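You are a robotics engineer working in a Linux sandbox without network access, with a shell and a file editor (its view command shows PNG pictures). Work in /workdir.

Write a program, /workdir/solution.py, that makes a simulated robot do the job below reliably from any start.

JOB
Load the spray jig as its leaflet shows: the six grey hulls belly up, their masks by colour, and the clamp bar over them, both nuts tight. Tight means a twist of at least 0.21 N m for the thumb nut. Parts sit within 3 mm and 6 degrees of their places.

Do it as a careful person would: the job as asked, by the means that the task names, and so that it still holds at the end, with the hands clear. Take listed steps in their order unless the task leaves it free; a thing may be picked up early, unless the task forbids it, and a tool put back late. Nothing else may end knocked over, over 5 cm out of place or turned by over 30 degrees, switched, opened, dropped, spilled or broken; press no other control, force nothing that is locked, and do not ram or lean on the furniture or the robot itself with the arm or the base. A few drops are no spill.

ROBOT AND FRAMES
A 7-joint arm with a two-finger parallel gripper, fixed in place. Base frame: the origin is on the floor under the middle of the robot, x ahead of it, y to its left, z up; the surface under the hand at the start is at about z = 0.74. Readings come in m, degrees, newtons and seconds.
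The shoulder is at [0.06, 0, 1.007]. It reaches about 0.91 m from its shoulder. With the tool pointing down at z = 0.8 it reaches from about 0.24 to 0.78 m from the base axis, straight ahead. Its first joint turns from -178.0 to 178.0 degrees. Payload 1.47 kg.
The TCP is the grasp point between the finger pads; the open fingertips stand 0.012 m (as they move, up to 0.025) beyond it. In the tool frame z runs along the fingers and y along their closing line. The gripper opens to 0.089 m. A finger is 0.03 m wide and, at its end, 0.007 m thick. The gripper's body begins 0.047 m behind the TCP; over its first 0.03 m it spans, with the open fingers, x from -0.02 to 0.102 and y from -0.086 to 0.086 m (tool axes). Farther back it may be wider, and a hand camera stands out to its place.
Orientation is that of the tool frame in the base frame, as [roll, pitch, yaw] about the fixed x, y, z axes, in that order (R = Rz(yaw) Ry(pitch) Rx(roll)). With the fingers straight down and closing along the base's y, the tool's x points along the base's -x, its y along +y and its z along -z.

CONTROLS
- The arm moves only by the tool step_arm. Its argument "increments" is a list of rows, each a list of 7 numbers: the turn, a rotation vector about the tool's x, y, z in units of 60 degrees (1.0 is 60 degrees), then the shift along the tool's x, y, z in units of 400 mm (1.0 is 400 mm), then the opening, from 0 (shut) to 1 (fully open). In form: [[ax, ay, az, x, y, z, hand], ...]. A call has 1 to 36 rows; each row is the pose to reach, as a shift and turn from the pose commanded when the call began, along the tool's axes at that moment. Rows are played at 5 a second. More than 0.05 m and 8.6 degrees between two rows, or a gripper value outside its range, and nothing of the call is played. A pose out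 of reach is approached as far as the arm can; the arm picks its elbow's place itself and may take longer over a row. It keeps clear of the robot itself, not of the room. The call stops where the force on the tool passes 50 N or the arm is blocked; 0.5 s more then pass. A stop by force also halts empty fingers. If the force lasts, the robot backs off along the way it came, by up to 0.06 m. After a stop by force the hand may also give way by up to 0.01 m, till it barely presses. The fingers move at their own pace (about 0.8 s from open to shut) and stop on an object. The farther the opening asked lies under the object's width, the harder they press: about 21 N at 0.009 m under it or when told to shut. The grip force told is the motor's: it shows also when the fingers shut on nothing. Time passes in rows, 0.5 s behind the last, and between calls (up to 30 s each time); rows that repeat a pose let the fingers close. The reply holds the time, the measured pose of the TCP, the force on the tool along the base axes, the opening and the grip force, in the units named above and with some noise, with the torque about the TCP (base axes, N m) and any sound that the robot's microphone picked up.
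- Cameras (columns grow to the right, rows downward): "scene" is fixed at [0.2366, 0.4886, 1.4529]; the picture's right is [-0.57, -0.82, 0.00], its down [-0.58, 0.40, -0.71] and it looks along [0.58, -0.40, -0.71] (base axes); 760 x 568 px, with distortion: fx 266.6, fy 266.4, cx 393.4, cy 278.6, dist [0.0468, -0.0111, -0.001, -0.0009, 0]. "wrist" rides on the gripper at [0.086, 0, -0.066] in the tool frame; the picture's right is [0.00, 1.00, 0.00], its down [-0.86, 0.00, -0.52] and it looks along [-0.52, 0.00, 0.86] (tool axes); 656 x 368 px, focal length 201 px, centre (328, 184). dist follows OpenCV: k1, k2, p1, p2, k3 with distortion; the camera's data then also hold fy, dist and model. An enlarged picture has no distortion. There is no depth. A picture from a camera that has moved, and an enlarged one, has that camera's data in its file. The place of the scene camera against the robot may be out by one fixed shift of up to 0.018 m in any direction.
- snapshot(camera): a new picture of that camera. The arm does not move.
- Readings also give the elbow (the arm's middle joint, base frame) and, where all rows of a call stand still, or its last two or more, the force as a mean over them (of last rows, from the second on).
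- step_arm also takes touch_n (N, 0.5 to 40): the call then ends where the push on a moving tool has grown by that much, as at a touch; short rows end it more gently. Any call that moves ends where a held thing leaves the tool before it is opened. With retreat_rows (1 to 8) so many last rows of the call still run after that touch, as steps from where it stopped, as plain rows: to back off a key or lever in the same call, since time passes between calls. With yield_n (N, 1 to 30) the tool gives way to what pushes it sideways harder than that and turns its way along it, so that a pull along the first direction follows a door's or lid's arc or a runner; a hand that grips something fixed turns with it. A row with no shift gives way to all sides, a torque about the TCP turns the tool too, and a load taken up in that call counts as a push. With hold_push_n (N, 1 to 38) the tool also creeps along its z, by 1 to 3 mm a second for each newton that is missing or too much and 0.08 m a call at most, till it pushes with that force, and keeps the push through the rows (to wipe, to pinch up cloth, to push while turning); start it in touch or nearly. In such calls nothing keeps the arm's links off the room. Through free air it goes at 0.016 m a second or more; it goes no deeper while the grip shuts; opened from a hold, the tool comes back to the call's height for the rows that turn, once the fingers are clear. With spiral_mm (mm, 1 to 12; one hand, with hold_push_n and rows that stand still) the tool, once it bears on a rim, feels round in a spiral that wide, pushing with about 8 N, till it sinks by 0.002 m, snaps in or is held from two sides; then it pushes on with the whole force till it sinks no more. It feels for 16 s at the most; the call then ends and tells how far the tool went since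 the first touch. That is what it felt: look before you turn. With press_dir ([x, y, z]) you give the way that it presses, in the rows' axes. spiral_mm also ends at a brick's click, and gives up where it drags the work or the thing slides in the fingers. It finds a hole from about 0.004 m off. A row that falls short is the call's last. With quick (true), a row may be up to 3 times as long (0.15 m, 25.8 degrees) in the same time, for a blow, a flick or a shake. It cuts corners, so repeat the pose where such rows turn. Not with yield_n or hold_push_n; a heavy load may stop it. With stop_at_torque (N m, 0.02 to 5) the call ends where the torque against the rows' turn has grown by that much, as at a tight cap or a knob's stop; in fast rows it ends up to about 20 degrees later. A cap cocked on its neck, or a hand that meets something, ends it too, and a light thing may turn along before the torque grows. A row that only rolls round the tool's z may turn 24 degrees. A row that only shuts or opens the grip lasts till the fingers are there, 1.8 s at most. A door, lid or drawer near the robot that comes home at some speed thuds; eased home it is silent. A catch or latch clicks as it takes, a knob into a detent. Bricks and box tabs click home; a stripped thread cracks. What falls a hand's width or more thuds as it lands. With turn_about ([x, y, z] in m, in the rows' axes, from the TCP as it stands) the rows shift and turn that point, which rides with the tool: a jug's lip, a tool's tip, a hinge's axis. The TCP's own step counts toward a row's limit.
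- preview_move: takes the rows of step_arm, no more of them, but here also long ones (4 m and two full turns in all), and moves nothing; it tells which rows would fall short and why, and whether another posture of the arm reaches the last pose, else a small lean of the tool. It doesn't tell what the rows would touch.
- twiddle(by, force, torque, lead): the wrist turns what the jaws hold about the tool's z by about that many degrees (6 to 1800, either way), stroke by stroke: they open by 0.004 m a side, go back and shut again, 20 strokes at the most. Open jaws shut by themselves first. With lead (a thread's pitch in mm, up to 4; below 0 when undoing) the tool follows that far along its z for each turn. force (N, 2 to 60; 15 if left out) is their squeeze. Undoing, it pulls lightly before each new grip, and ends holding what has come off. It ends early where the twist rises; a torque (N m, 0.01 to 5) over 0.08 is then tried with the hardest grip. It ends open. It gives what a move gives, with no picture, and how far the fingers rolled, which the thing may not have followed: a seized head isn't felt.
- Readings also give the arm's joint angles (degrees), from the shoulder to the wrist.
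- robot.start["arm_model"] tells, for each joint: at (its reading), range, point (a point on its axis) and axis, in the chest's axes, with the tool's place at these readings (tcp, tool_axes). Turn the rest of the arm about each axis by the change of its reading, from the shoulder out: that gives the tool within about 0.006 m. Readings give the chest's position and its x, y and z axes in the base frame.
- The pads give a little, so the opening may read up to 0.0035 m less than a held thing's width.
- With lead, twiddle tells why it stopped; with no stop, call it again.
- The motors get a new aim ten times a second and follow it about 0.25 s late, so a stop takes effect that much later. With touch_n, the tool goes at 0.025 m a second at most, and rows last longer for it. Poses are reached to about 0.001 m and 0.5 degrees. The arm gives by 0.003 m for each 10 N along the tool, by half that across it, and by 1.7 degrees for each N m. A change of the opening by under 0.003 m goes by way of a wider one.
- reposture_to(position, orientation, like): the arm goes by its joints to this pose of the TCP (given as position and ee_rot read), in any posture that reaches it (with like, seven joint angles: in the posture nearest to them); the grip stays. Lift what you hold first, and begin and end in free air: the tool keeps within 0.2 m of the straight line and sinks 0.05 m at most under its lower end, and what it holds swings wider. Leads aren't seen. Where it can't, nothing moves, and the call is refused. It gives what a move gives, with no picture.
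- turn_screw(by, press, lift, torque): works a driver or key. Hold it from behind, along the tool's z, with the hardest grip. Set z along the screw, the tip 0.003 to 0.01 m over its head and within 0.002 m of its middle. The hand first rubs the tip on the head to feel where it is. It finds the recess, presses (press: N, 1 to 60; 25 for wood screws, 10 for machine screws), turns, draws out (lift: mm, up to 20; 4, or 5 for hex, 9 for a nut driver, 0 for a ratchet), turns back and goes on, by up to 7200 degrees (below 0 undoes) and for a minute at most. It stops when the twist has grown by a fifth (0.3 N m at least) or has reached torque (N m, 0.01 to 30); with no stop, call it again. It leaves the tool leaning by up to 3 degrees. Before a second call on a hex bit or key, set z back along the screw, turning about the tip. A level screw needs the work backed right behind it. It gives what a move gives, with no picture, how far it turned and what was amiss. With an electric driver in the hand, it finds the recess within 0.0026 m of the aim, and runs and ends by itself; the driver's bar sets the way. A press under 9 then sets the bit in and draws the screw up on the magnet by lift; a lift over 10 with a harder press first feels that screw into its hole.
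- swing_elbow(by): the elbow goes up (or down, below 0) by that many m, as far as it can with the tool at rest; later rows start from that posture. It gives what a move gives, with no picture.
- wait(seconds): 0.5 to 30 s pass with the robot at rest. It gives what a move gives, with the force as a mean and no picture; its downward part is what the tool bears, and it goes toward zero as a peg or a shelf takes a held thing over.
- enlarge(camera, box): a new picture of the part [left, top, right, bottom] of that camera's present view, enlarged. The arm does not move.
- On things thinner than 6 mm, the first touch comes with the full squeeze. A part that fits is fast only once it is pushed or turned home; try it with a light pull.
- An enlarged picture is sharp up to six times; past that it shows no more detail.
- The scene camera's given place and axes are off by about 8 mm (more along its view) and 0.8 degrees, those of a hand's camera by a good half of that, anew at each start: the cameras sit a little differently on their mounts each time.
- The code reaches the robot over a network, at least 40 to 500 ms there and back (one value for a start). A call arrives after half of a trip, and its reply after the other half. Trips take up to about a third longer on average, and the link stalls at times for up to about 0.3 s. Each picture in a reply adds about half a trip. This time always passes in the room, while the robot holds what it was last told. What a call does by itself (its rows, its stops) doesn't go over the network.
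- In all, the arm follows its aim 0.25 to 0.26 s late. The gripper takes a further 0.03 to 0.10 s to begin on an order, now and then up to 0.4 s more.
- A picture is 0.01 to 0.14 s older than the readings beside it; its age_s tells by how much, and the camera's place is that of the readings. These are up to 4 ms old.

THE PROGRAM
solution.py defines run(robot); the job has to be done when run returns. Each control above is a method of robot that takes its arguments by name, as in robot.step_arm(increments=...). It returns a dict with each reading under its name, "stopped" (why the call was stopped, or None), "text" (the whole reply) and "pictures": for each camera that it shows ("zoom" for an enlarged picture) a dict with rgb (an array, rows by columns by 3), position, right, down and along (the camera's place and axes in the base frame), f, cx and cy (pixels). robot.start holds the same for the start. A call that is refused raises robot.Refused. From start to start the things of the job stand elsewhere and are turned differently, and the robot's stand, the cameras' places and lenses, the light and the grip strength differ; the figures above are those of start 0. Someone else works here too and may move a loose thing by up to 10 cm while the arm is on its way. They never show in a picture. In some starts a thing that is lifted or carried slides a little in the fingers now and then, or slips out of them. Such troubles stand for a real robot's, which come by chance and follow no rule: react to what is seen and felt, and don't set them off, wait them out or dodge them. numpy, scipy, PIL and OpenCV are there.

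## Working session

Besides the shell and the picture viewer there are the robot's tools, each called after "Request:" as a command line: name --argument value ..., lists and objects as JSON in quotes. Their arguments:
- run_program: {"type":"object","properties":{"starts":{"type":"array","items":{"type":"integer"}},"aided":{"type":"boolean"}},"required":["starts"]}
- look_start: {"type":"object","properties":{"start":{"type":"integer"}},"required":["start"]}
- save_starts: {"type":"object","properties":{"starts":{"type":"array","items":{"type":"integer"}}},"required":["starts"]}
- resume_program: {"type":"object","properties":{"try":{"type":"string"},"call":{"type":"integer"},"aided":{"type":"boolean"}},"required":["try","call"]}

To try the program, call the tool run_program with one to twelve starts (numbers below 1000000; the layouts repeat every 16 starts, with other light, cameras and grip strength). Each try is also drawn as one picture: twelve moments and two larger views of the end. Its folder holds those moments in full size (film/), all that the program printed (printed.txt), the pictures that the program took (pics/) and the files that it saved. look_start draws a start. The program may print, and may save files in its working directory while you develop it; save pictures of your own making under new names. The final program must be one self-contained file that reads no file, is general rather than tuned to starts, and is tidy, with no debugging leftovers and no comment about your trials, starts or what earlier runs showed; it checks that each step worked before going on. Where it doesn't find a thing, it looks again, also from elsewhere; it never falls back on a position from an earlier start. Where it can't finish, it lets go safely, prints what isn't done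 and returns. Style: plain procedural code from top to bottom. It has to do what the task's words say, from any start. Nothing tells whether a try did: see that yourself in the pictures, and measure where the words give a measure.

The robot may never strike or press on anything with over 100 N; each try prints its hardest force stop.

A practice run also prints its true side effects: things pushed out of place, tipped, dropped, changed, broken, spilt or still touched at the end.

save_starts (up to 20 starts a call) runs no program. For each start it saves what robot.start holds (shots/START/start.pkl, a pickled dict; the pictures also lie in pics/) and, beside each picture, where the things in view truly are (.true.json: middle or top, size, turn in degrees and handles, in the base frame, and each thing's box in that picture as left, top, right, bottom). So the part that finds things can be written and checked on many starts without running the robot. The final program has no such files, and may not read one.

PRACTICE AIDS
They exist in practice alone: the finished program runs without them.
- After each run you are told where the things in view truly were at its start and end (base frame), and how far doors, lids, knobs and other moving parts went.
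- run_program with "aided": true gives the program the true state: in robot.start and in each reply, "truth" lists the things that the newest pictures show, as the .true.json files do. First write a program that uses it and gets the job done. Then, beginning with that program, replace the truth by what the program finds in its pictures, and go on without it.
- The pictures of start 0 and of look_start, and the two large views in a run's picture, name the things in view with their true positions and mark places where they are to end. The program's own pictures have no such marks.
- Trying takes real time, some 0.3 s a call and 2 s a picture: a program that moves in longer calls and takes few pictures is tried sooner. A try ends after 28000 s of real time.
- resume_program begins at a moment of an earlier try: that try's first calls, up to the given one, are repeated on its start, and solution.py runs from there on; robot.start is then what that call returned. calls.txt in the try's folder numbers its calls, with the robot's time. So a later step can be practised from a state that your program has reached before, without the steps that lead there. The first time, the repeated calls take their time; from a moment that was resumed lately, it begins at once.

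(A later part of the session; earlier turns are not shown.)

View /workdir/start0/pics/000_scene.png

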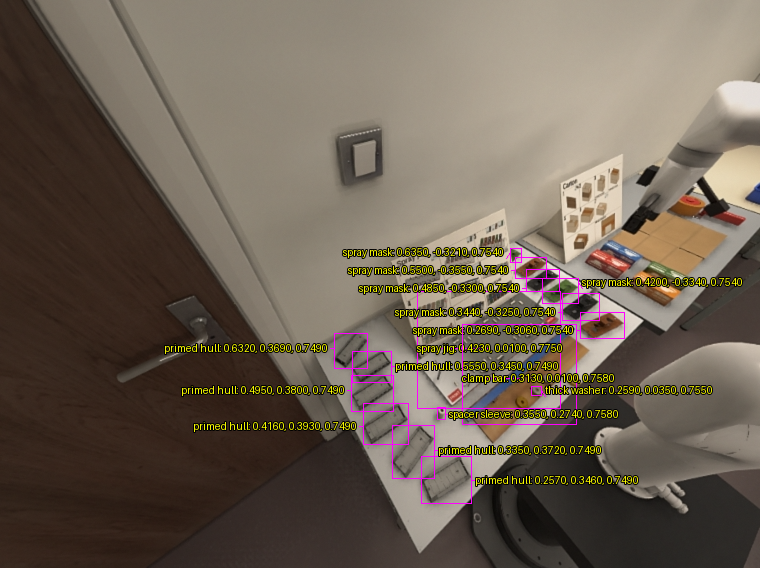

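```bash
cd /workdir; cat dev/e3.py; cat dev/e2.py; ls runs/011_start100 runs/009_start1 runs/010_start1; nproc; free -g
```

```text
import pickle
def shot(robot, name, X=None, times=1, uv=None):
    if times == 1: r = robot.snapshot(camera='wrist'); d = dict(r['pictures']['wrist'])
    else:
        if uv is None:
            q = apply(inverse(state['tool'] @ CAMERA_MOUNT), X); uv = 328 + 201.3 * q[0] / q[2], 184 + 201.3 * q[1] / q[2]
        w, h = 328 / times, 184 / times
        u = np.clip(uv[0], w, 656 - w); v = np.clip(uv[1], h, 368 - h)
        r = robot.enlarge(camera='wrist', box=[int(round(x)) for x in (u - w, v - h, u + w, v + h)]); d = dict(r['pictures']['zoom'])
    d['reading'] = {k: v for k, v in state['reply'].items() if k != 'pictures'}; d['truth'] = r.get('truth'); d['jig'] = state['jig']
    pickle.dump(d, open(name + '.pkl', 'wb')); cv2.imwrite(name + '.png', d['rgb'][:, :, ::-1])
    open('log.txt', 'a').write('%s t%.0f %s %s\n' % (name, state['reply']['t'], np.round(state['reply']['joint angles']), np.round(posture(state['tool']), 2)))
def run(robot):
    j = [t for t in robot.start['truth'] if t['name'] == 'spray jig'][0]
    state.update(from_base=np.eye(4), opening=FULL_OPENING, jig=j)
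    note(robot.start); state['aim'] = state['tool']
    p = state['tool'][:3, 3]
    def station(az): return hand_pose(*(SHOULDER[:2] + 0.32 * np.array([np.cos(np.radians(az)), np.sin(np.radians(az))])), 1.07, az + 90, 20)
    az = bearing(p)
    move(robot, moved_to(state['aim'], *station(az)[:3, 3]), station(az), station(15))
    shot(robot, 'scan15')
    if j['yaw'] > -60: move(robot, station(50)); shot(robot, 'scan50')
    change_frame(pose(*j['centre'][:2], 0, j['yaw']))
    move(robot, hand_pose(0, -0.1, 0.98, 90))
    shot(robot, 'top')
    shot(robot, 'c0', [-LABEL_X, LABEL_Y, PLATE], 6); shot(robot, 'c1', [LABEL_X, LABEL_Y, PLATE], 6)
    k = 2
    for side, turn, dx, dy in ((-1, 90, -0.01, 0), (-1, -90, 0.07, 0.08), (1, -90, -0.01, 0), (1, 90, 0.07, -0.08)):
        X = [side * LABEL_X, LABEL_Y, PLATE]
        move(robot, pose(X[0], X[1], 0.845, bearing(X) + turn) @ hand_pose(-dx, -dy, 0, 0))
        shot(robot, 'c%d' % k, X, 5); k += 1
    move(robot, hand_pose(0.135, -0.01, 0.87, 0))
    shot(robot, 'leaf', [0.135, 0.096, 0.783], 2)
    move(robot, hand_pose(0.28, 0.017, 0.97, 0, 22)); shot(robot, 'right', times=1.8, uv=(328, 145))
    move(robot, hand_pose(0, -0.13, 0.97, 90)); shot(robot, 'mid', times=1.8, uv=(328, 125))
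    move(robot, hand_pose(-0.28, 0.017, 0.97, 180, 22)); shot(robot, 'left', times=1.8, uv=(328, 145))

def J(x, y): return to_jig([x, y, 0])[:2]
def log(*a): open('log.txt', 'a').write(' '.join(map(str, a)) + '\n')
def carry(robot, p, R, z=0.86):
    move(robot, [*S['aim'][0][:2], z], S['aim'][1])
    if S['p'][1] > 0: move(robot, [S['p'][0], -0.02, z], S['aim'][1])
    if p[1] > 0.01: move(robot, [p[0], -0.02, z], R)
    move(robot, [p[0], p[1], z], R)
def things(r, name):
    return sorted([(*J(*t['centre'][:2]), wrap(t['yaw'] - S['heading']), t['centre'][2], t['tilt']) for t in r['truth'] if name in t['name']], key=lambda t: t[1])
def pick(robot, name, xy, yaw, ztip, w, wopen, times=2.5, kind=None):
    R = attitude(yaw); z = ztip + tip(w)
    carry(robot, xy, R)
    settle(robot, [*xy, z + 0.04], R, wopen); say(name + ' hover')
    r = zoom(robot, name + '_hover', [*xy, ztip + 0.01], times)
    move(robot, [*xy, z], R, touch_n=4); say('down')
    grip(robot, 0); say('grip')
    move(robot, [*xy, z + 0.02], R, step=0.01, still=1)
def place(robot, name, xy, yaw, zabove, zend, w, wopen, times=2.5, push=5, let=True):
    R = attitude(yaw)
    carry(robot, xy, R)
    settle(robot, [*xy, zabove + tip(w)], R); say(name + ' above')
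    zoom(robot, name + '_above', S['p'] + [0, 0, -0.015] + R[:, 0] * (0.012 if times < 3 else 0), times)
    move(robot, [*xy, zend + tip(w) - 0.003], R, step=0.004, touch_n=push); say('down')
    log('   gap %.1f' % ((S['p'][2] - zend - tip(w)) * 1000))
    if not let: return
    grip(robot, wopen)
    move(robot, S['p'] + [0, 0, 0.04], R, still=1)
    zoom(robot, name + '_placed', [*xy, zend + 0.01], times)
def spin(robot, deg, rows, **kw):
    p, R = S['aim']
    r = note(robot.step_arm(increments=[[0, 0, deg / 60 * (k + 1) / rows, 0, 0, 0, S['hand']] for k in range(rows)], **kw))
    S['aim'] = S['p'], attitude(yaw_of(S['R']))
    return r
def nuts(robot):
    move(robot, [-0.1, -0.12, 0.95], attitude(150))
    for i, (x, y, z) in enumerate([(0.266,-0.025,0.74),(0.339,-0.1433,0.746)]):
        pick(robot, 'sleeve%d' % i, J(x, y), 90, z + 0.022, 0.016, 0.034, 5)
        move(robot, S['p'] + [0, 0, 0.08], S['aim'][1])
        X = (-0.212, 0.212)[i]
        move(robot, [X, 0, 0.88], attitude((180, 0)[i]))
        place(robot, 'sleeve%d' % i, (X, 0), (180, 0)[i], 0.815 + 0.022, 0.752 + 0.022, 0.016, 0.03, 4)
    a, b = J(0.3639, 0.2201), J(0.3702, -0.203)
    pick(robot, 'bar', (a + b) / 2, np.degrees(np.arctan2(*(b - a)[::-1])), 0.7505, 0.018, 0.032, 2)
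    move(robot, [0, -0.1, 0.86], attitude(0)); move(robot, [0, 0, 0.86], attitude(0), still=1)
    zoom(robot, 'bar_far', [-0.2, 0, 0.83], 6); scene_zoom(robot, 'bar_s', [0.2, 0, 0.82])
    place(robot, 'bar', (0, 0), 0, 0.816 - 0.0035, 0.789 - 0.0035, 0.018, 0.028, 2)
    for i, (x, y) in enumerate([(0.3128,0.033),(0.3135,-0.0168)]):
        pick(robot, 'washer%d' % i, J(x, y), 90, 0.7525, 0.022, 0.034, 5)
        place(robot, 'washer%d' % i, ((-0.212, 0.212)[i], 0), (180, 0)[i], 0.816, 0.7965, 0.022, 0.03, 5)
    for i, (x, y, z) in enumerate([(0.275,0.095,0.74),(0.3163,-0.0723,0.746)]):
        pick(robot, 'nut%d' % i, J(x, y), 90, z + 0.003, 0.028, 0.042, 5)
        X = (-0.212, 0.212)[i]; b = bearing(np.array([X, 0, 0]))
        carry(robot, (X, 0), attitude(b))
        place(robot, 'nut%d' % i, (X, 0), b + 132, 0.818, 0.804, 0.028, 0.04, 5, let=False)
        for k in range(16):
            r = spin(robot, 264, 11, hold_push_n=3, stop_at_torque=0.08); say('turn%d' % k)
            if k == 0 or r['stopped']: log(r['text'].replace('\n', '; ')[:700])
            if r['stopped']: break
            z = S['p'][2]
            grip(robot, 0.036)
            spin(robot, -264, 11)
            move(robot, [X, 0, z + 0.0005], attitude(b + 132))
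            if k % 4 == 0: zoom(robot, 'nut%d_k%d' % (i, k), [X, 0, 0.812], 5)
            grip(robot, 0.024)
        if i == 0:
            r = note(robot.twiddle(by=120, force=15, torque=0.3, lead=1.0)); say('twiddle'); log(r['text'].replace('\n', '; '))
        else:
            grip(robot, 0.036); move(robot, [X, 0, S['p'][2]], attitude(b + 30)); grip(robot, 0)
            for k in range(10):
                r = spin(robot, 6, 3, stop_at_torque=0.3); say('slow')
                if abs(r['torque'][2]) > 0.3 or r['stopped']: log(r['text'].replace('\n', '; ')); break
            grip(robot, 0.04)
        S['aim'] = S['p'], S['R']; S['hand'] = 0.45
        zoom(robot, 'nut%d_end' % i, [X, 0, 0.812], 5)
        move(robot, S['p'] + [0, 0, 0.05], S['R'])
    move(robot, [0, -0.05, 1.0], attitude(90, 20))
    zoom(robot, 'end', [0, 0, 0.8], 1)
    c = robot.start['pictures']['scene']; p = np.array([0.27, -0.17, 0.95]); d = to_jig(c['position']) - p
    a = np.degrees(np.arctan2(d[1], d[0]))
    for k, (yaw, w) in enumerate(((a + 90, 0.03), (a + 180, 0.0), (a + 180, 0.03), (a + 180, 0.055), (a + 180, 0.088))):
        move(robot, p, attitude(yaw), w, still=2); scene_zoom(robot, 'hand%d' % k, p + [0, 0, 0.1], 2.5)
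def far(robot, mode):
    N = [-0.16, -0.096, -0.032, 0.032, 0.096, 0.16]
    move(robot, [-0.1, -0.15, 1.05], attitude(150 if mode else 200))
    move(robot, [-0.33, -0.08, 0.98], attitude(90, 35), still=1)
    H = things(zoom(robot, 'left', S['p'], 1), 'hull'); log(np.array(H))
    for i in range(6):
        x, y, a = H[i][:3]
        if y > 0.11:
            R = attitude(105, 45) if mode != 1 else turn(10) @ Rot.from_euler('x', 40, degrees=True).as_matrix() @ attitude(180)
            low = R[:, 2] * tip(0) + (-R[:, 0] * 0.013 if mode != 1 else -np.sign(R[2, 1]) * R[:, 1] * 0.006)
            p = np.array([x, y, 0.7542]) - low
            move(robot, [*S['aim'][0][:2], 0.86], S['aim'][1]); move(robot, [x, -0.05, 0.86], R, 0)
            settle(robot, p + [0, 0, 0.03], R); say('draghover')
            T = things(zoom(robot, 'drag%d_a' % i, [x, y, 0.755], 1), 'hull'); log(np.array(T))
            move(robot, p - [0, 0, 0.006], R, touch_n=3); say('touch'); log('  dz', (S['p'] - p)[2] * 1000)
            zoom(robot, 'drag%d_b' % i, [x, y, 0.755], 2); scene_zoom(robot, 'drag%d_s' % i, [x, y, 0.77])
            q = np.array([-0.34, 0.0, 0]) - [x, y, 0] + S['p']
            if mode == 2:
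                move(robot, S['p'] + [0, 0, 0.001], R); move(robot, q + [0, 0, 0.001], R, step=0.012, still=1)
            else:
                move(robot, q, R, step=0.012, hold_push_n=4, press_dir=[float(v) for v in R.T @ [0, 0, -1]])
                S['aim'] = S['p'], R
            say('dragged')
            move(robot, S['p'] + [0, 0, 0.06], R, still=1)
            T = things(zoom(robot, 'drag%d_c' % i, [x, y, 0.755], 1), 'hull'); log(np.array(T))
            T = [t for t in T if t[0] < -0.24]
            x, y, a = T[0][:3]
            if y > 0.11: continue
        yaw = a if abs(a) > 90 else a + 180
        pick(robot, 'hull%d' % i, (x, y), yaw, 0.7445, 0.041, 0.054)
        place(robot, 'hull%d' % i, (N[i], 0), 90 if abs(a) > 90 else -90, 0.7565 + 0.012, 0.7565, 0.041, 0.05)
        if i == 2:
            log(S['r']['joint angles'], S['r']['elbow'], S['r']['t'])
            move(robot, [-0.3, -0.1, 0.86], attitude(160), still=1)
            log(S['r']['joint angles'], S['r']['elbow'], S['r']['t'])
            r = note(robot.swing_elbow(by=0.1)); log(r['joint angles'], r['elbow'], r['t'], r['stopped'], S['p'])
    move(robot, [*S['aim'][0][:2], 0.9], S['aim'][1])
    move(robot, [0.33, -0.08, 0.98], attitude(90, 35), still=1)
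    Ms = things(zoom(robot, 'right', S['p'], 1), 'mask'); log(np.array(Ms))
    for i in (0, 1):
        x, y, a = Ms[-1 - i][:3]
        yaw = 90 + (a + 90) % 180 - 90; th = (45, 35)[i]
        R = attitude(yaw, th)
        p = np.array([x, y, 0.7525]) - R[:, 2] * tip(0.018) + R[:, 0] * 0.015 - turn(yaw)[:, 0] * (0.002, 0.004)[i]
        move(robot, [x, -0.05, 0.88], R, 0.034)
        settle(robot, p + [0, 0, 0.04], R); say('fetchhover')
        zoom(robot, 'fetch%d_a' % i, [x, y, 0.755], 2)
        move(robot, p, R, touch_n=4); say('down'); grip(robot, 0); say('grip')
        scene_zoom(robot, 'fetch%d_s' % i, [x, y, 0.77])
        move(robot, p + [0, 0, 0.05], R, step=0.015, still=1); zoom(robot, 'fetch%d_b' % i, S['p'], 2)
        move(robot, [x, -0.05, 0.88], R)
        p = p - [x, y, 0]; Q = turn(90 - yaw + 90); p = Q @ p + [N[2 + i], 0, 0.021]; R = Q @ R
        move(robot, [p[0], -0.02, 0.88], R)
        settle(robot, p + [0, 0, 0.012], R); say('above'); zoom(robot, 'fetch%d_c' % i, S['p'], 2)
        move(robot, p - [0, 0, 0.003], R, step=0.004, touch_n=5); say('down'); log('  gap', (S['p'] - p)[2] * 1000)
        grip(robot, 0.03); move(robot, p + [0, 0, 0.06], R, still=1); zoom(robot, 'fetch%d_d' % i, S['p'], 2)
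        move(robot, [p[0], -0.05, 0.88], R)
def run(robot):
    j = [t for t in robot.start['truth'] if t['name'] == 'spray jig'][0]
    begin(robot, [*j['centre'][:2], 0], j['yaw'])
    sh = to_jig(SHOULDER)
    if j['yaw'] == -90: nuts(robot)
    else: far(robot, 0 if sh[0] < -0.03 else 1 if sh[1] < -0.5 else 2)
runs/009_start1:
bar_above.pkl
bar_above.png
bar_abovew.pkl
bar_abovew.png
bar_hover.pkl
bar_hover.png
bar_lift.pkl
bar_lift.png
bar_placed.pkl
bar_placed.png
calls.txt
end.pkl
end.png
film
film.png
hull0_above.pkl
hull0_above.png
hull0_abovew.pkl
hull0_abovew.png
hull0_hover.pkl
hull0_hover.png
hull0_lift.pkl
hull0_lift.png
hull0_placed.pkl
hull0_placed.png
hull1_above.pkl
hull1_above.png
hull1_abovew.pkl
hull1_abovew.png
hull1_hover.pkl
hull1_hover.png
hull1_lift.pkl
hull1_lift.png
hull1_placed.pkl
hull1_placed.png
hull2_above.pkl
hull2_above.png
hull2_abovew.pkl
hull2_abovew.png
hull2_hover.pkl
hull2_hover.png
hull2_lift.pkl
hull2_lift.png
hull2_placed.pkl
hull2_placed.png
hull3_above.pkl
hull3_above.png
hull3_abovew.pkl
hull3_abovew.png
hull3_hover.pkl
hull3_hover.png
hull3_lift.pkl
hull3_lift.png
hull3_placed.pkl
hull3_placed.png
hull4_above.pkl
hull4_above.png
hull4_abovew.pkl
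hull4_abovew.png
hull4_hover.pkl
hull4_hover.png
hull4_lift.pkl
hull4_lift.png
hull4_placed.pkl
hull4_placed.png
hull5_above.pkl
hull5_above.png
hull5_abovew.pkl
hull5_abovew.png
hull5_hover.pkl
hull5_hover.png
hull5_lift.pkl
hull5_lift.png
hull5_placed.pkl
hull5_placed.png
log.txt
mask0_above.pkl
mask0_above.png
mask0_abovew.pkl
mask0_abovew.png
mask0_hover.pkl
mask0_hover.png
mask0_lift.pkl
mask0_lift.png
mask0_placed.pkl
mask0_placed.png
mask1_above.pkl
mask1_above.png
mask1_abovew.pkl
mask1_abovew.png
mask1_hover.pkl
mask1_hover.png
mask1_lift.pkl
mask1_lift.png
mask1_placed.pkl
mask1_placed.png
mask2_above.pkl
mask2_above.png
mask2_abovew.pkl
mask2_abovew.png
mask2_hover.pkl
mask2_hover.png
mask2_lift.pkl
mask2_lift.png
mask2_placed.pkl
mask2_placed.png
mask3_above.pkl
mask3_above.png
mask3_abovew.pkl
mask3_abovew.png
mask3_hover.pkl
mask3_hover.png
mask3_lift.pkl
mask3_lift.png
mask3_placed.pkl
mask3_placed.png
mask4_above.pkl
mask4_above.png
mask4_abovew.pkl
mask4_abovew.png
mask4_hover.pkl
mask4_hover.png
mask4_lift.pkl
mask4_lift.png
mask4_placed.pkl
mask4_placed.png
mask5_above.pkl
mask5_above.png
mask5_abovew.pkl
mask5_abovew.png
mask5_hover.pkl
mask5_hover.png
mask5_lift.pkl
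mask5_lift.png
mask5_placed.pkl
mask5_placed.png
nut0_above.pkl
nut0_above.png
nut0_abovew.pkl
nut0_abovew.png
nut0_hover.pkl
nut0_hover.png
nut0_lift.pkl
nut0_lift.png
nut0_s0.pkl
nut0_s0.png
nut0_s1.pkl
nut0_s1.png
nut0_s2.pkl
nut0_s2.png
nut0_s3.pkl
nut0_s3.png
nut0_t0.pkl
nut0_t0.png
nut0_t1.pkl
nut0_t1.png
nut0_t2.pkl
nut0_t2.png
nut0_t3.pkl
nut0_t3.png
nut1_above.pkl
nut1_above.png
nut1_abovew.pkl
nut1_abovew.png
nut1_hover.pkl
nut1_hover.png
nut1_lift.pkl
nut1_lift.png
nut1_s0.pkl
nut1_s0.png
nut1_s1.pkl
nut1_s1.png
nut1_s2.pkl
nut1_s2.png
nut1_s3.pkl
nut1_s3.png
nut1_t0.pkl
nut1_t0.png
nut1_t1.pkl
nut1_t1.png
nut1_t2.pkl
nut1_t2.png
nut1_t3.pkl
nut1_t3.png
pics
printed.txt
sleeve0_above.pkl
sleeve0_above.png
sleeve0_abovew.pkl
sleeve0_abovew.png
sleeve0_hover.pkl
sleeve0_hover.png
sleeve0_lift.pkl
sleeve0_lift.png
sleeve0_placed.pkl
sleeve0_placed.png
sleeve1_above.pkl
sleeve1_above.png
sleeve1_abovew.pkl
sleeve1_abovew.png
sleeve1_hover.pkl
sleeve1_hover.png
sleeve1_lift.pkl
sleeve1_lift.png
sleeve1_placed.pkl
sleeve1_placed.png
solution.py
washer0_above.pkl
washer0_above.png
washer0_abovew.pkl
washer0_abovew.png
washer0_hover.pkl
washer0_hover.png
washer0_lift.pkl
washer0_lift.png
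washer0_placed.pkl
washer0_placed.png
washer1_above.pkl
washer1_above.png
washer1_abovew.pkl
washer1_abovew.png
washer1_hover.pkl
washer1_hover.png
washer1_lift.pkl
washer1_lift.png
washer1_placed.pkl
washer1_placed.png

runs/010_start1:
bar_above.pkl
bar_above.png
bar_far.pkl
bar_far.png
bar_hover.pkl
bar_hover.png
bar_placed.pkl
bar_placed.png
bar_s.pkl
bar_s.png
calls.txt
end.pkl
end.png
film
film.png
hand0.pkl
hand0.png
hand1.pkl
hand1.png
hand2.pkl
hand2.png
hand3.pkl
hand3.png
hand4.pkl
hand4.png
log.txt
nut0_above.pkl
nut0_above.png
nut0_end.pkl
nut0_end.png
nut0_hover.pkl
nut0_hover.png
nut0_k0.pkl
nut0_k0.png
nut0_k4.pkl
nut0_k4.png
nut1_above.pkl
nut1_above.png
nut1_end.pkl
nut1_end.png
nut1_hover.pkl
nut1_hover.png
nut1_k0.pkl
nut1_k0.png
nut1_k4.pkl
nut1_k4.png
pics
printed.txt
sleeve0_above.pkl
sleeve0_above.png
sleeve0_hover.pkl
sleeve0_hover.png
sleeve0_placed.pkl
sleeve0_placed.png
sleeve1_above.pkl
sleeve1_above.png
sleeve1_hover.pkl
sleeve1_hover.png
sleeve1_placed.pkl
sleeve1_placed.png
solution.py
washer0_above.pkl
washer0_above.png
washer0_hover.pkl
washer0_hover.png
washer0_placed.pkl
washer0_placed.png
washer1_above.pkl
washer1_above.png
washer1_hover.pkl
washer1_hover.png
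washer1_placed.pkl
washer1_placed.png

runs/011_start100:
c0.pkl
c0.png
c1.pkl
c1.png
c2.pkl
c2.png
c3.pkl
c3.png
c4.pkl
c4.png
c5.pkl
c5.png
calls.txt
film
film.png
leaf.pkl
leaf.png
left.pkl
left.png
log.txt
mid.pkl
mid.png
pics
printed.txt
right.pkl
right.png
scan15.pkl
scan15.png
scan50.pkl
scan50.png
solution.py
top.pkl
top.png
2
               total        used        free      shared  buff/cache   available
Mem:               3           0           3           0           0           3
Swap:              0           0           0
```

```bash
cd /workdir; cat dev/mont.py; python dev/mont.py 2 1 runs/011_start100/leaf.png runs/011_start100/mid.png runs/011_start100/left.png runs/011_start100/right.png runs/011_start103/mid.png runs/011_start107/mid.png; cat runs/011_start100/log.txt; cat runs/010_start1/log.txt | cut -c1-260 | tail -70
```

```text
import sys, cv2, numpy as np
# mont.py cols scale files...
cols=int(sys.argv[1]); sc=float(sys.argv[2]); fs=sys.argv[3:]
ims=[cv2.imread(f) for f in fs]
h=max(i.shape[0] for i in ims); w=max(i.shape[1] for i in ims)
out=[]
for f,i in zip(fs,ims):
    o=np.zeros((h,w,3),np.uint8); o[:i.shape[0],:i.shape[1]]=i
    o=cv2.resize(o,None,fx=sc,fy=sc,interpolation=cv2.INTER_AREA if sc<1 else cv2.INTER_CUBIC)
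    cv2.putText(o,'/'.join(f.split('/')[-2:])[-34:-4],(3,12),0,0.4,(0,255,255),1); out.append(o)
while len(out)%cols: out.append(np.zeros_like(out[0]))
cv2.imwrite('/workdir/v.png',np.vstack([np.hstack(out[i:i+cols]) for i in range(0,len(out),cols)]))
scan15 t4 [ 51. -39. -37. 129.  -2.  82. -84.] [   0.4    86.41 -106.81]
scan50 t6 [ 70. -33. -26. 129.   6.  82. -93.] [   0.4    86.01 -106.64]
top t10 [ 48.  -8.  -3. 124.  -1.  64.   1.] [ 0.42 64.44  0.37]
c0 t10 [ 48.  -8.  -3. 124.  -1.  64.   1.] [ 0.42 64.44  0.37]
c1 t10 [ 48.  -8.  -3. 124.  -1.  64.   1.] [ 0.42 64.44  0.37]
c2 t14 [ 61.  18.   9. 116.  -4.  47. -86.] [  0.45  46.5  -88.77]
c3 t20 [ 78.   5.  -1. 133.   0.  42.  99.] [ 0.37 42.1  99.18]
c4 t23 [ 50.  20. -30. 116.  13.  48.  80.] [ 0.45 46.39 89.42]
c5 t29 [  25.    5.  -12.  133.    2.   42. -101.] [  0.37  41.77 -99.68]
leaf t34 [ 50.  20. -21. 109.   9.  52.  69.] [ 0.47 51.98 75.55]
right t36 [ 51.  25. -32.  92.  -8.  58.  71.] [ 0.54 60.88 80.36]
mid t40 [ 66. -14. -19. 130.  -5.  63.   5.] [ 0.39 62.69  0.39]
left t44 [ 73.  23.  -9.  90.  27.  62. -82.] [  0.54  61.   -79.49]
   gap 57.6
sleeve1 hover t36 p[ 153.9 -133.6  834. ] F[ 0.3 -0.2  0.5] T[ 0.    0.   -0.01] w33.9 f0 q7 -13 e[ 0.6   0.4   0.75 -0.4   0.    0.  ] 
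down       t39 p[ 153.1 -134.7  793.7] F[0.4 0.9 0.2] T[-0.01  0.03  0.01] w33.9 f0 q7 -17 e[-0.2  -0.7   0.45 -0.4   0.    0.  ] 
grip       t40 p[ 152.9 -135.1  793.4] F[ 0.5 -0.3 -0.2] T[ 0.   -0.01  0.01] w15.9 f21 q7 -16 e[-0.2  -0.7   0.45 -0.4   0.    0.  ] 
sleeve1 above t50 p[211.9  -0.3 862.7] F[-0.2 -0.2  0.1] T[0.   0.02 0.02] w15.9 f21 q7 60 e[-0.1  -0.3   0.45  0.   -0.    0.  ] 
down       t52 p[212.    0.3 856.3] F[-0.3 -0.4 -0.3] T[ 0.02 -0.01  0.03] w15.9 f21 q7 60 e[-0.1  -0.3   0.45  0.   -0.    0.  ] stopped in row 4: the force on the tool changed by as much a
   gap 57.0
bar hover  t59 p[   1.9 -106.1  815.6] F[-0.  -0.4  0.3] T[ 0.   -0.03  0.02] w32.2 f0 q7 94 e[ 0.45 -0.15 -0.16 -0.1   0.1   0.05] 
down       t62 p[   1.8 -106.5  776.4] F[ 0.5 -0.5  0.2] T[-0.02  0.03  0.  ] w32.2 f0 q7 93 e[ 0.35 -0.55  0.64 -0.1   0.1   0.05] 
grip       t63 p[   1.8 -106.6  776.5] F[0.2 0.1 0.2] T[-0.23  0.01 -0.07] w17.9 f21 q7 93 e[ 0.35 -0.55  0.64 -0.1   0.1   0.05] 
bar above  t74 p[ -0.   -0.2 837.5] F[ 0.   1.  -1.2] T[0.02 0.   0.06] w17.9 f21 q7 92 e[-0.   -0.2  -0.26  0.3  -0.2  -0.1 ] 
down       t78 p[  0.4   0.4 811.4] F[-0.3 -0.3  0.5] T[-0.21  0.05 -0.04] w17.9 f21 q7 90 e[-0.   -0.2  -0.26  0.3  -0.2  -0.1 ] stopped in row 8: the force on the tool changed by as much a
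   gap 0.6
washer0 hover t89 p[ -22.6 -160.3  817.8] F[-0.1 -0.5 -0.9] T[ 0.   -0.04 -0.02] w33.6 f0 q7 18 e[ 0.4  -0.1   0.08 -0.1   0.1  -0.2 ] 
down       t91 p[ -22.8 -160.8  778.8] F[0.5 0.1 0.6] T[ 0.    0.02 -0.02] w33.6 f0 q7 17 e[ 0.2  -0.6   1.08 -0.2   0.1  -0.2 ] 
grip       t93 p[ -22.8 -160.8  778.6] F[-0.8  0.6  0.1] T[0.01 0.04 0.04] w22.0 f21 q7 17 e[ 0.2  -0.6   1.08 -0.2   0.1  -0.2 ] 
washer0 above t101 p[-212.4    0.4  841.1] F[ 0.4 -0.2  0.7] T[ 0.02 -0.04 -0.01] w22.0 f21 q7 -65 e[-0.4   0.4  -0.12  0.1  -0.   -0.1 ] 
down       t104 p[-212.1   -0.1  822.4] F[-0.1  0.   0.8] T[-0.03 -0.03  0.01] w22.0 f21 q7 -67 e[-0.4   0.4  -0.12  0.1  -0.   -0.1 ] stopped in row 6: the force on the tool changed by as much a
   gap 0.7
washer1 hover t112 p[  26.3 -160.1  818.4] F[ 0.   0.6 -0.5] T[ 0.    0.01 -0.02] w33.8 f0 q7 10 e[-0.5  -0.6   0.68  0.    0.1  -0.1 ] 
down       t114 p[  27.4 -159.9  777.2] F[ 1.   0.6 -0.6] T[ 0.   -0.02  0.01] w33.8 f0 q7 9 e[ 0.6  -0.4  -0.52  0.    0.1  -0.1 ] 
grip       t116 p[  27.4 -160.   777.2] F[-0.7  0.4 -0.9] T[0.04 0.   0.  ] w22.1 f21 q7 9 e[ 0.6  -0.4  -0.52  0.    0.1  -0.1 ] 
washer1 above t125 p[212.3   0.4 841.9] F[ 0.8  1.2 -0.2] T[0.03 0.   0.01] w22.1 f21 q7 58 e[ 0.3   0.4   0.68 -0.   -0.   -0.1 ] 
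down       t127 p[212.4   0.4 821.1] F[-1.1  0.9  2.3] T[-0.01 -0.02  0.02] w22.1 f21 q7 56 e[ 0.4   0.4   2.38  0.1  -0.   -0.1 ] 
   gap -0.6
nut0 hover t138 p[ -85.2 -197.6  808. ] F[-1.3 -0.2  0.5] T[-0.03 -0.02 -0.01] w42.1 f0 q7 32 e[-0.2   0.4  -0.01 -0.1  -0.1   0.2 ] 
down       t141 p[ -85.  -198.5  769.7] F[ 0.2  0.7 -0.2] T[0.02 0.   0.02] w42.1 f0 q7 32 e[ 0.   -0.5   1.69 -0.1  -0.1   0.2 ] 
grip       t142 p[ -85.  -198.5  769.9] F[ 0.2 -0.1  0.3] T[0.   0.01 0.01] w27.6 f21 q7 32 e[ 0.   -0.5   1.69 -0.1  -0.1   0.2 ] 
nut0 above t153 p[-211.7    0.3  843.5] F[ 0.2 -0.4 -0.9] T[-0.04  0.   -0.04] w27.6 f21 q7 -133 e[ 0.3   0.3   0.49  0.03  0.09 -0.06] 
down       t155 p[-212.     0.3  836.8] F[0.2 0.3 1.1] T[-0.01  0.01 -0.02] w27.6 f21 q7 -133 e[ 0.3   0.3   0.49  0.03  0.09 -0.06] stopped in row 4: the force on the tool changed by as much a
   gap 7.8
turn0      t158 p[-212.1    0.2  835.8] F[0.1 0.1 2. ] T[-0.02  0.03  0.01] w27.6 f21 q7 126 e[ 0.3   0.3   0.49  0.03  0.09 -0.06] 
t: 158.1; position: [0.4732, 0.2221, 0.8358]; ee_rot: [179.9, 0.0, -103.9]; ft_force: [0.1, -0.1, 2.0]; torque: [-0.02, 0.03, 0.01]; width: 0.0276; finger_force: 21.4; joint angles: [53.3, 11.9, -25.5, 127.1, 7.7, 42.5, 126.5]; elbow: [0.1416, 0.0713, 1.2851];
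turn1      t168 p[-211.9    0.1  835.7] F[ 0.3 -1.   3.6] T[ 0.   -0.01  0.03] w27.8 f10 q7 128 e[-0.2   0.3  -0.8   0.13  0.06 -0.06] 
turn2      t178 p[-212.3    0.4  834.9] F[-2.8 -1.2  1.3] T[ 0.08  0.02 -0.02] w28.0 f10 q7 129 e[ 0.6   0.   -0.7  -0.19  0.07 -0.36] 
turn3      t188 p[-212.     0.1  834.2] F[-3.   1.   1.8] T[0.06 0.   0.02] w27.8 f10 q7 131 e[ 1.1   0.   -1.4   0.26  0.12 -0.56] 
turn4      t198 p[-211.6    0.4  832.8] F[ 3.2 -2.3  2.2] T[-0.06  0.08  0.02] w28.2 f10 q7 130 e[-1.3   0.2  -0.7   0.06 -0.13  0.14] 
turn5      t209 p[-212.     0.1  832.4] F[-0.4 -2.6  2.4] T[0.01 0.05 0.01] w27.7 f10 q7 132 e[ 0.7   0.1   0.    0.09 -0.03 -0.36] 
turn6      t219 p[-212.5    0.1  832. ] F[-2.5 -2.6  2.2] T[0.02 0.08 0.05] w28.4 f10 q7 132 e[ 0.6   0.3  -0.3   0.13  0.06 -0.36] 
turn7      t229 p[-212.1    0.2  831.9] F[ 0.2 -0.9  2.4] T[ 0.01  0.01 -0.02] w27.4 f10 q7 132 e[-0.1   0.5   0.4   0.06 -0.13 -0.36] 
turn8      t236 p[-211.3    0.2  831. ] F[-0.6 -0.2  0.8] T[0.04 0.   0.  ] w27.8 f9 q7 -81 e[ 0.2   0.5  -0.5   0.16  0.15  0.04] stopped in row 4: the torque grew by the amount asked; the c
t: 236.5; position: [0.4732, 0.2213, 0.831]; ee_rot: [-179.9, 0.2, 113.8]; ft_force: [-0.2, 0.6, 0.8]; torque: [0.04, 0.0, 0.0]; width: 0.0278; finger_force: 9.3; joint angles: [7.3, 12.1, 21.2, 127.3, -6.8, 41.6, -80.6]; elbow: [0.1668, 0.0309, 1.2828]; joint
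twiddle    t245 p[-212.1    0.   830.4] F[-0.1  0.4  1.1] T[ 0.    0.02 -0.01] w42.6 f0 q7 36 e[ 0.2   0.5  -0.5   0.16  0.15  0.04] 
t: 245.3; position: [0.473, 0.2221, 0.8304]; ee_rot: [-180.0, 0.0, -6.3]; ft_force: [0.4, 0.1, 1.1]; mean force: [0.0, 0.05, -0.02]; torque: [0.0, 0.02, -0.01]; width: 0.0426; finger_force: 0.3; joint angles: [20.0, 11.5, 8.4, 127.4, -2.5, 41.3, 36.4]; elbow: 
nut1 hover t253 p[  82.1 -156.5  814.5] F[0.6 0.2 0.3] T[ 0.01  0.   -0.01] w42.3 f0 q7 -8 e[-0.2   0.2   0.49  0.1  -0.2   0.1 ] 
down       t256 p[  81.5 -156.5  775.3] F[-0.2 -0.3 -0.4] T[ 0.03 -0.01 -0.02] w42.3 f0 q7 -8 e[-0.8   0.2   1.29  0.   -0.2   0.1 ] 
grip       t258 p[  81.4 -156.5  775.5] F[-0.3  0.   0.5] T[ 0.    0.01 -0.02] w28.1 f21 q7 -8 e[-0.8   0.2   1.29  0.   -0.2   0.1 ] 
nut1 above t270 p[212.4   0.1 842.9] F[0.6 0.1 0.2] T[0.02 0.   0.05] w28.1 f21 q7 -134 e[ 0.4   0.1  -0.11 -0.   -0.   -0.04] 
down       t271 p[211.9  -0.2 836.2] F[-0.5 -1.3  1. ] T[ 0.02  0.01 -0.01] w28.1 f21 q7 -134 e[ 0.4   0.1  -0.11 -0.   -0.   -0.04] stopped in row 4: the force on the tool changed by as much a
   gap 7.2
turn0      t275 p[212.   -0.4 835.7] F[-0.4 -0.9  1.4] T[0.01 0.   0.01] w28.1 f21 q7 124 e[ 0.4   0.1  -0.11 -0.   -0.   -0.04] 
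t: 274.6; position: [0.4726, -0.202, 0.8357]; ee_rot: [-180.0, 0.1, -158.1]; ft_force: [-0.9, 0.4, 1.4]; torque: [0.01, 0.0, 0.01]; width: 0.0281; finger_force: 20.9; joint angles: [11.7, 11.7, -38.3, 129.2, 10.9, 42.1, 123.9]; elbow: [0.1638, -0.0149, 1.2852]
turn1      t285 p[212.   -0.1 836.1] F[-1.4 -0.4  2.1] T[0.   0.06 0.04] w28.3 f10 q7 126 e[ 0.3  -0.    0.7   0.32 -0.01 -0.04] 
turn2      t295 p[212.   -0.  835.5] F[ 0.2 -1.   3.1] T[0.01 0.01 0.05] w28.1 f10 q7 126 e[ 0.5  -0.4  -0.1   0.12 -0.07 -0.24] 
turn3      t305 p[212.1  -0.3 835.3] F[-0.3 -1.4  2.7] T[0.01 0.   0.03] w27.2 f11 q7 127 e[ 0.4  -0.5   0.1   0.03 -0.1   0.06] 
turn4      t315 p[212.1  -0.4 834.5] F[-0.9 -0.9  0. ] T[-0.03 -0.04 -0.01] w27.8 f10 q7 126 e[ 0.4  -0.3  -0.4  -0.15  0.16 -0.04] 
turn5      t325 p[212.3  -0.5 835. ] F[-0.1 -0.7  3.5] T[ 0.02 -0.02  0.  ] w28.0 f10 q7 127 e[ 0.2  -1.   -0.1   0.29  0.08 -0.14] 
turn6      t335 p[212.2  -0.6 835.1] F[ 2.5 -2.7  2.4] T[-0.05  0.05  0.01] w28.1 f10 q7 128 e[-0.2  -0.3   0.5   0.19  0.05 -0.04] 
turn7      t342 p[212.5  -0.3 838.6] F[0.2 0.5 1.1] T[ 0.01 -0.05  0.01] w23.9 f0 q7 -117 e[-0.5  -0.4   0.4   0.1   0.03 -0.24] stopped in row 2: the held thing left the tool; the commande
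t: 342.2; position: [0.4727, -0.2025, 0.8386]; ee_rot: [-179.9, 0.0, 90.3]; ft_force: [0.5, -0.2, 1.1]; torque: [0.01, -0.05, 0.01]; width: 0.0239; finger_force: 0.1; joint angles: [-23.6, 9.0, -2.5, 129.1, 0.5, 42.0, -116.9]; elbow: [0.1507, -0.0388, 1.2874];
slow       t349 p[212.5  -0.  838.5] F[-0.4 -0.5 -0.9] T[ 0.    0.   -0.02] w0.0 f18 q7 -26 e[ 0.5   0.1  -0.1  -0.1  -0.01 -0.04] 
slow       t351 p[212.5   0.1 838.4] F[0.8 0.4 0.5] T[0.03 0.01 0.03] w0.0 f18 q7 -20 e[ 0.5   0.1  -0.1  -0.1  -0.01 -0.04] 
slow       t352 p[212.9   0.1 838.4] F[ 0.2  0.1 -0.1] T[ 0.02 -0.04  0.01] w0.0 f17 q7 -14 e[ 0.5   0.1  -0.1  -0.1  -0.01 -0.04] 
slow       t353 p[212.2  -0.1 838.3] F[-0.2  0.2  0.2] T[-0.02  0.    0.  ] w0.0 f17 q7 -8 e[ 0.5   0.1  -0.1  -0.1  -0.01 -0.04] 
slow       t354 p[212.2  -0.1 838.3] F[-0.6  0.3 -0.2] T[ 0.    0.01 -0.01] w0.0 f17 q7 -2 e[ 0.5   0.1  -0.1  -0.1  -0.01 -0.04] 
slow       t356 p[212.9   0.9 838.1] F[-0.7  0.1  0. ] T[-0.03  0.02 -0.02] w0.0 f18 q7 4 e[ 0.5   0.1  -0.1  -0.1  -0.01 -0.04] 
slow       t357 p[212.5   0.4 839. ] F[ 0.2 -0.1 -0.4] T[ 0.01 -0.01  0.02] w0.0 f17 q7 10 e[ 0.5   0.1  -0.1  -0.1  -0.01 -0.04] 
slow       t358 p[212.5  -0.2 838.2] F[-0.3 -0.9  0. ] T[-0.02  0.02 -0.01] w0.0 f17 q7 16 e[ 0.5   0.1  -0.1  -0.1  -0.01 -0.04] 
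slow       t360 p[212.5  -0.1 838.2] F[-0.1  0.2  0.1] T[ 0.   -0.03  0.  ] w0.0 f17 q7 22 e[ 0.5   0.1  -0.1  -0.1  -0.01 -0.04] 
slow       t361 p[212.5  -0.2 838.2] F[ 0.7  0.4 -0.5] T[-0.01  0.   -0.03] w0.0 f17 q7 27 e[ 0.5   0.1  -0.1  -0.1  -0.01 -0.04] 
```

View /workdir/v.png

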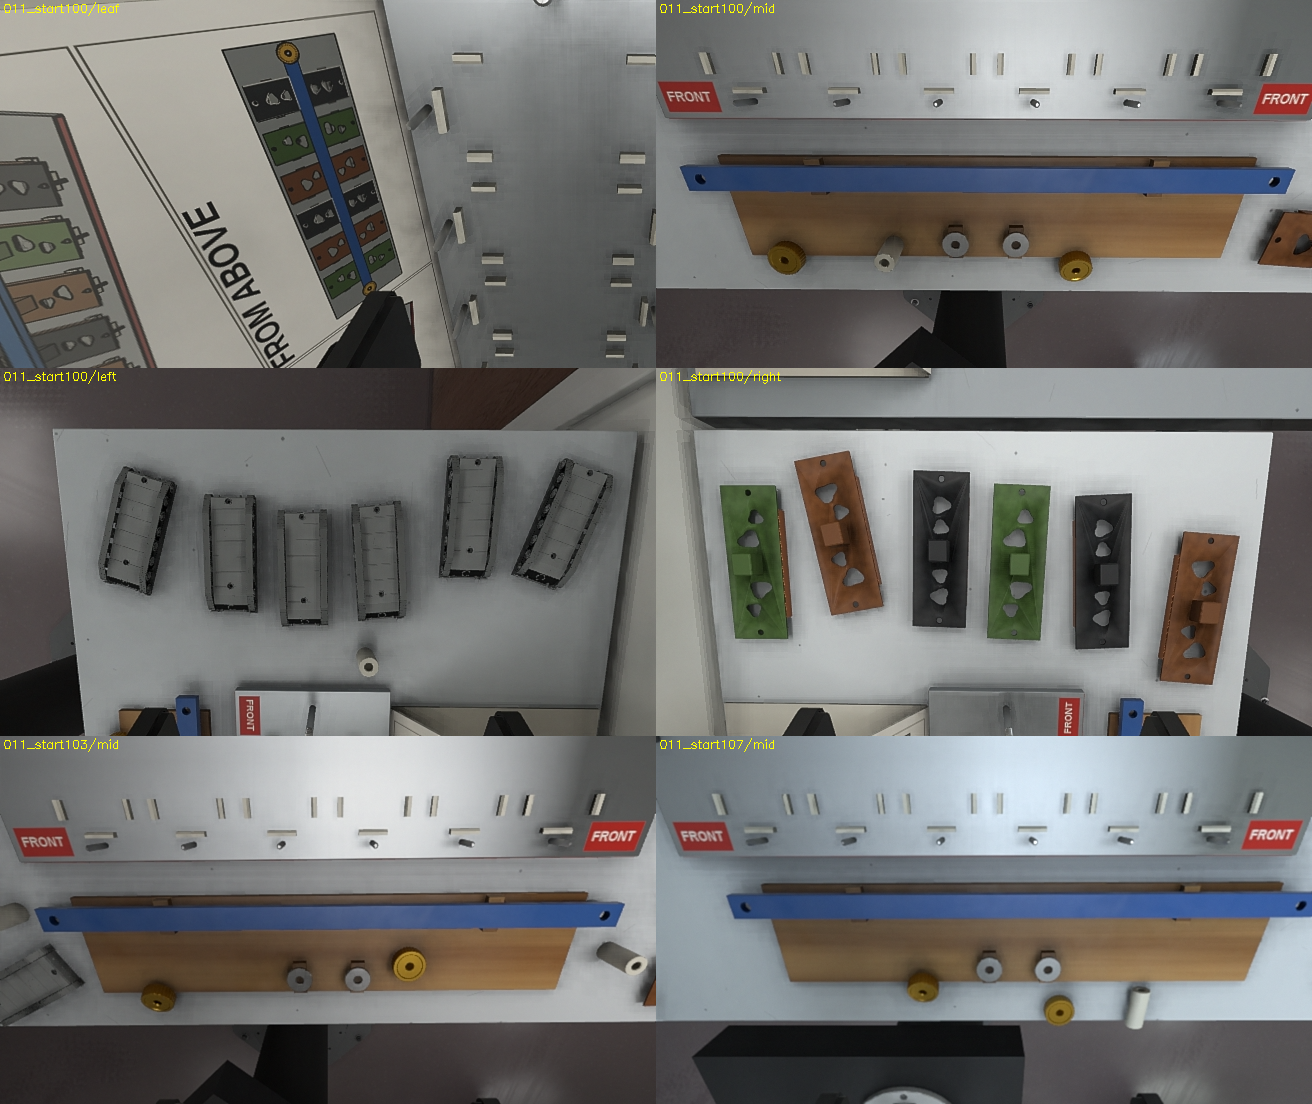

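```bash
cd /workdir; ls runs/002_start1 runs/003_start1 | head -60; python dev/mont.py 2 1 runs/011_start100/top.png runs/010_start1/end.png runs/011_start100/scan15.png runs/009_start1/end.png
```

```text
runs/002_start1:
calls.txt
film
film.png
pics
printed.txt
solution.py

runs/003_start1:
calls.txt
film
film.png
leaf.png
leaf00.png
leaf01.png
leaf02.png
leaf10.png
leaf11.png
leaf12.png
leaf20.png
leaf21.png
leaf22.png
pics
printed.txt
solution.py
```

View /workdir/v.png

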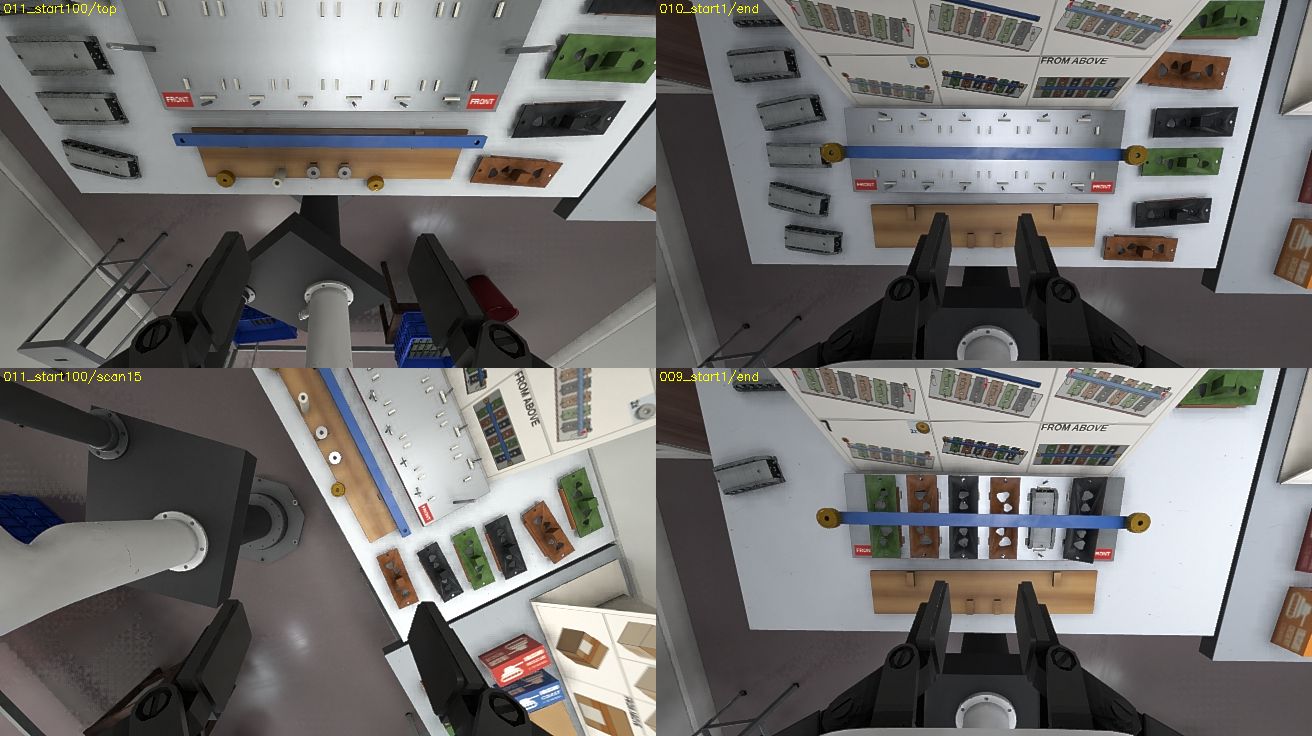

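View /workdir/runs/003_start1/leaf.png

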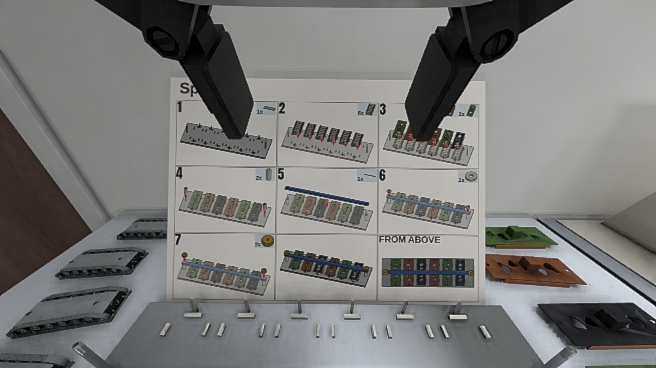

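```bash
cd /workdir; python dev/mont.py 3 0.75 runs/003_start1/leaf0?.png runs/003_start1/leaf1?.png runs/003_start1/leaf2?.png; cp v.png v1.png; cat dev/lay.py | head -40; ls shots | head -30
```

```text
import json,glob,numpy as np,cv2
ims=[]
for s in range(16):
    T={}
    for f in glob.glob(f'shots/{s}/pics/*.true.json'):
        for t in json.load(open(f))['things']: T[(t['name'],tuple(t['centre']))]=t
    T=list(T.values()); j=[t for t in T if t['name']=='spray jig'][0]
    a=np.radians(j['yaw']); R=np.array([[np.cos(a),-np.sin(a)],[np.sin(a),np.cos(a)]]); c=np.array(j['centre'][:2])
    sh=(np.array([.06,0])-c)@R
    im=np.full((330,400,3),255,np.uint8); P=lambda x:np.int32(np.round(np.c_[200+np.atleast_2d(x)[:,0]*380,125-np.atleast_2d(x)[:,1]*380]))
    cv2.circle(im,tuple(map(int,P(sh)[0])),int(.72*380),(0,0,255),1); cv2.circle(im,tuple(map(int,P(sh)[0])),int(.18*380),(0,0,255),1)
    cv2.polylines(im,[P([[-.212,.072],[.208,.072],[.208,.22],[-.212,.22]])],True,(255,0,0),1)
    out=[]
    for t in T:
        p=(np.array(t['centre'][:2])-c)@R; b=np.radians(t['yaw']-j['yaw']); Q=np.array([[np.cos(b),-np.sin(b)],[np.sin(b),np.cos(b)]])
        q=np.array([[1,1],[1,-1],[-1,-1],[-1,1]])*np.array(t['size'][:2])/2
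        cv2.polylines(im,[P(p+q@Q.T)],True,(0,0,0),1)
        if 'hull' in t['name']: cv2.circle(im,tuple(map(int,P(p+Q[:,0]*.04)[0])),2,(0,0,0),-1)
        d=p-sh; r=np.hypot(*d); phi=(np.degrees(b-np.arctan2(d[1],d[0]))+90)%180-90
        if r>.70: out.append('%s r%.2f phi%d (%.2f,%.2f)'%(t['name'][-4:],r,phi,*p))
    cv2.putText(im,str(s),(5,15),0,.5,(0,0,0),1); ims.append(im); print(s,sh.round(2),len(T),out)
cv2.imwrite('v.png',np.vstack([np.hstack(ims[i:i+4]) for i in range(0,16,4)]))
0
1
10
11
12
13
14
15
2
3
4
5
6
7
8
9
```

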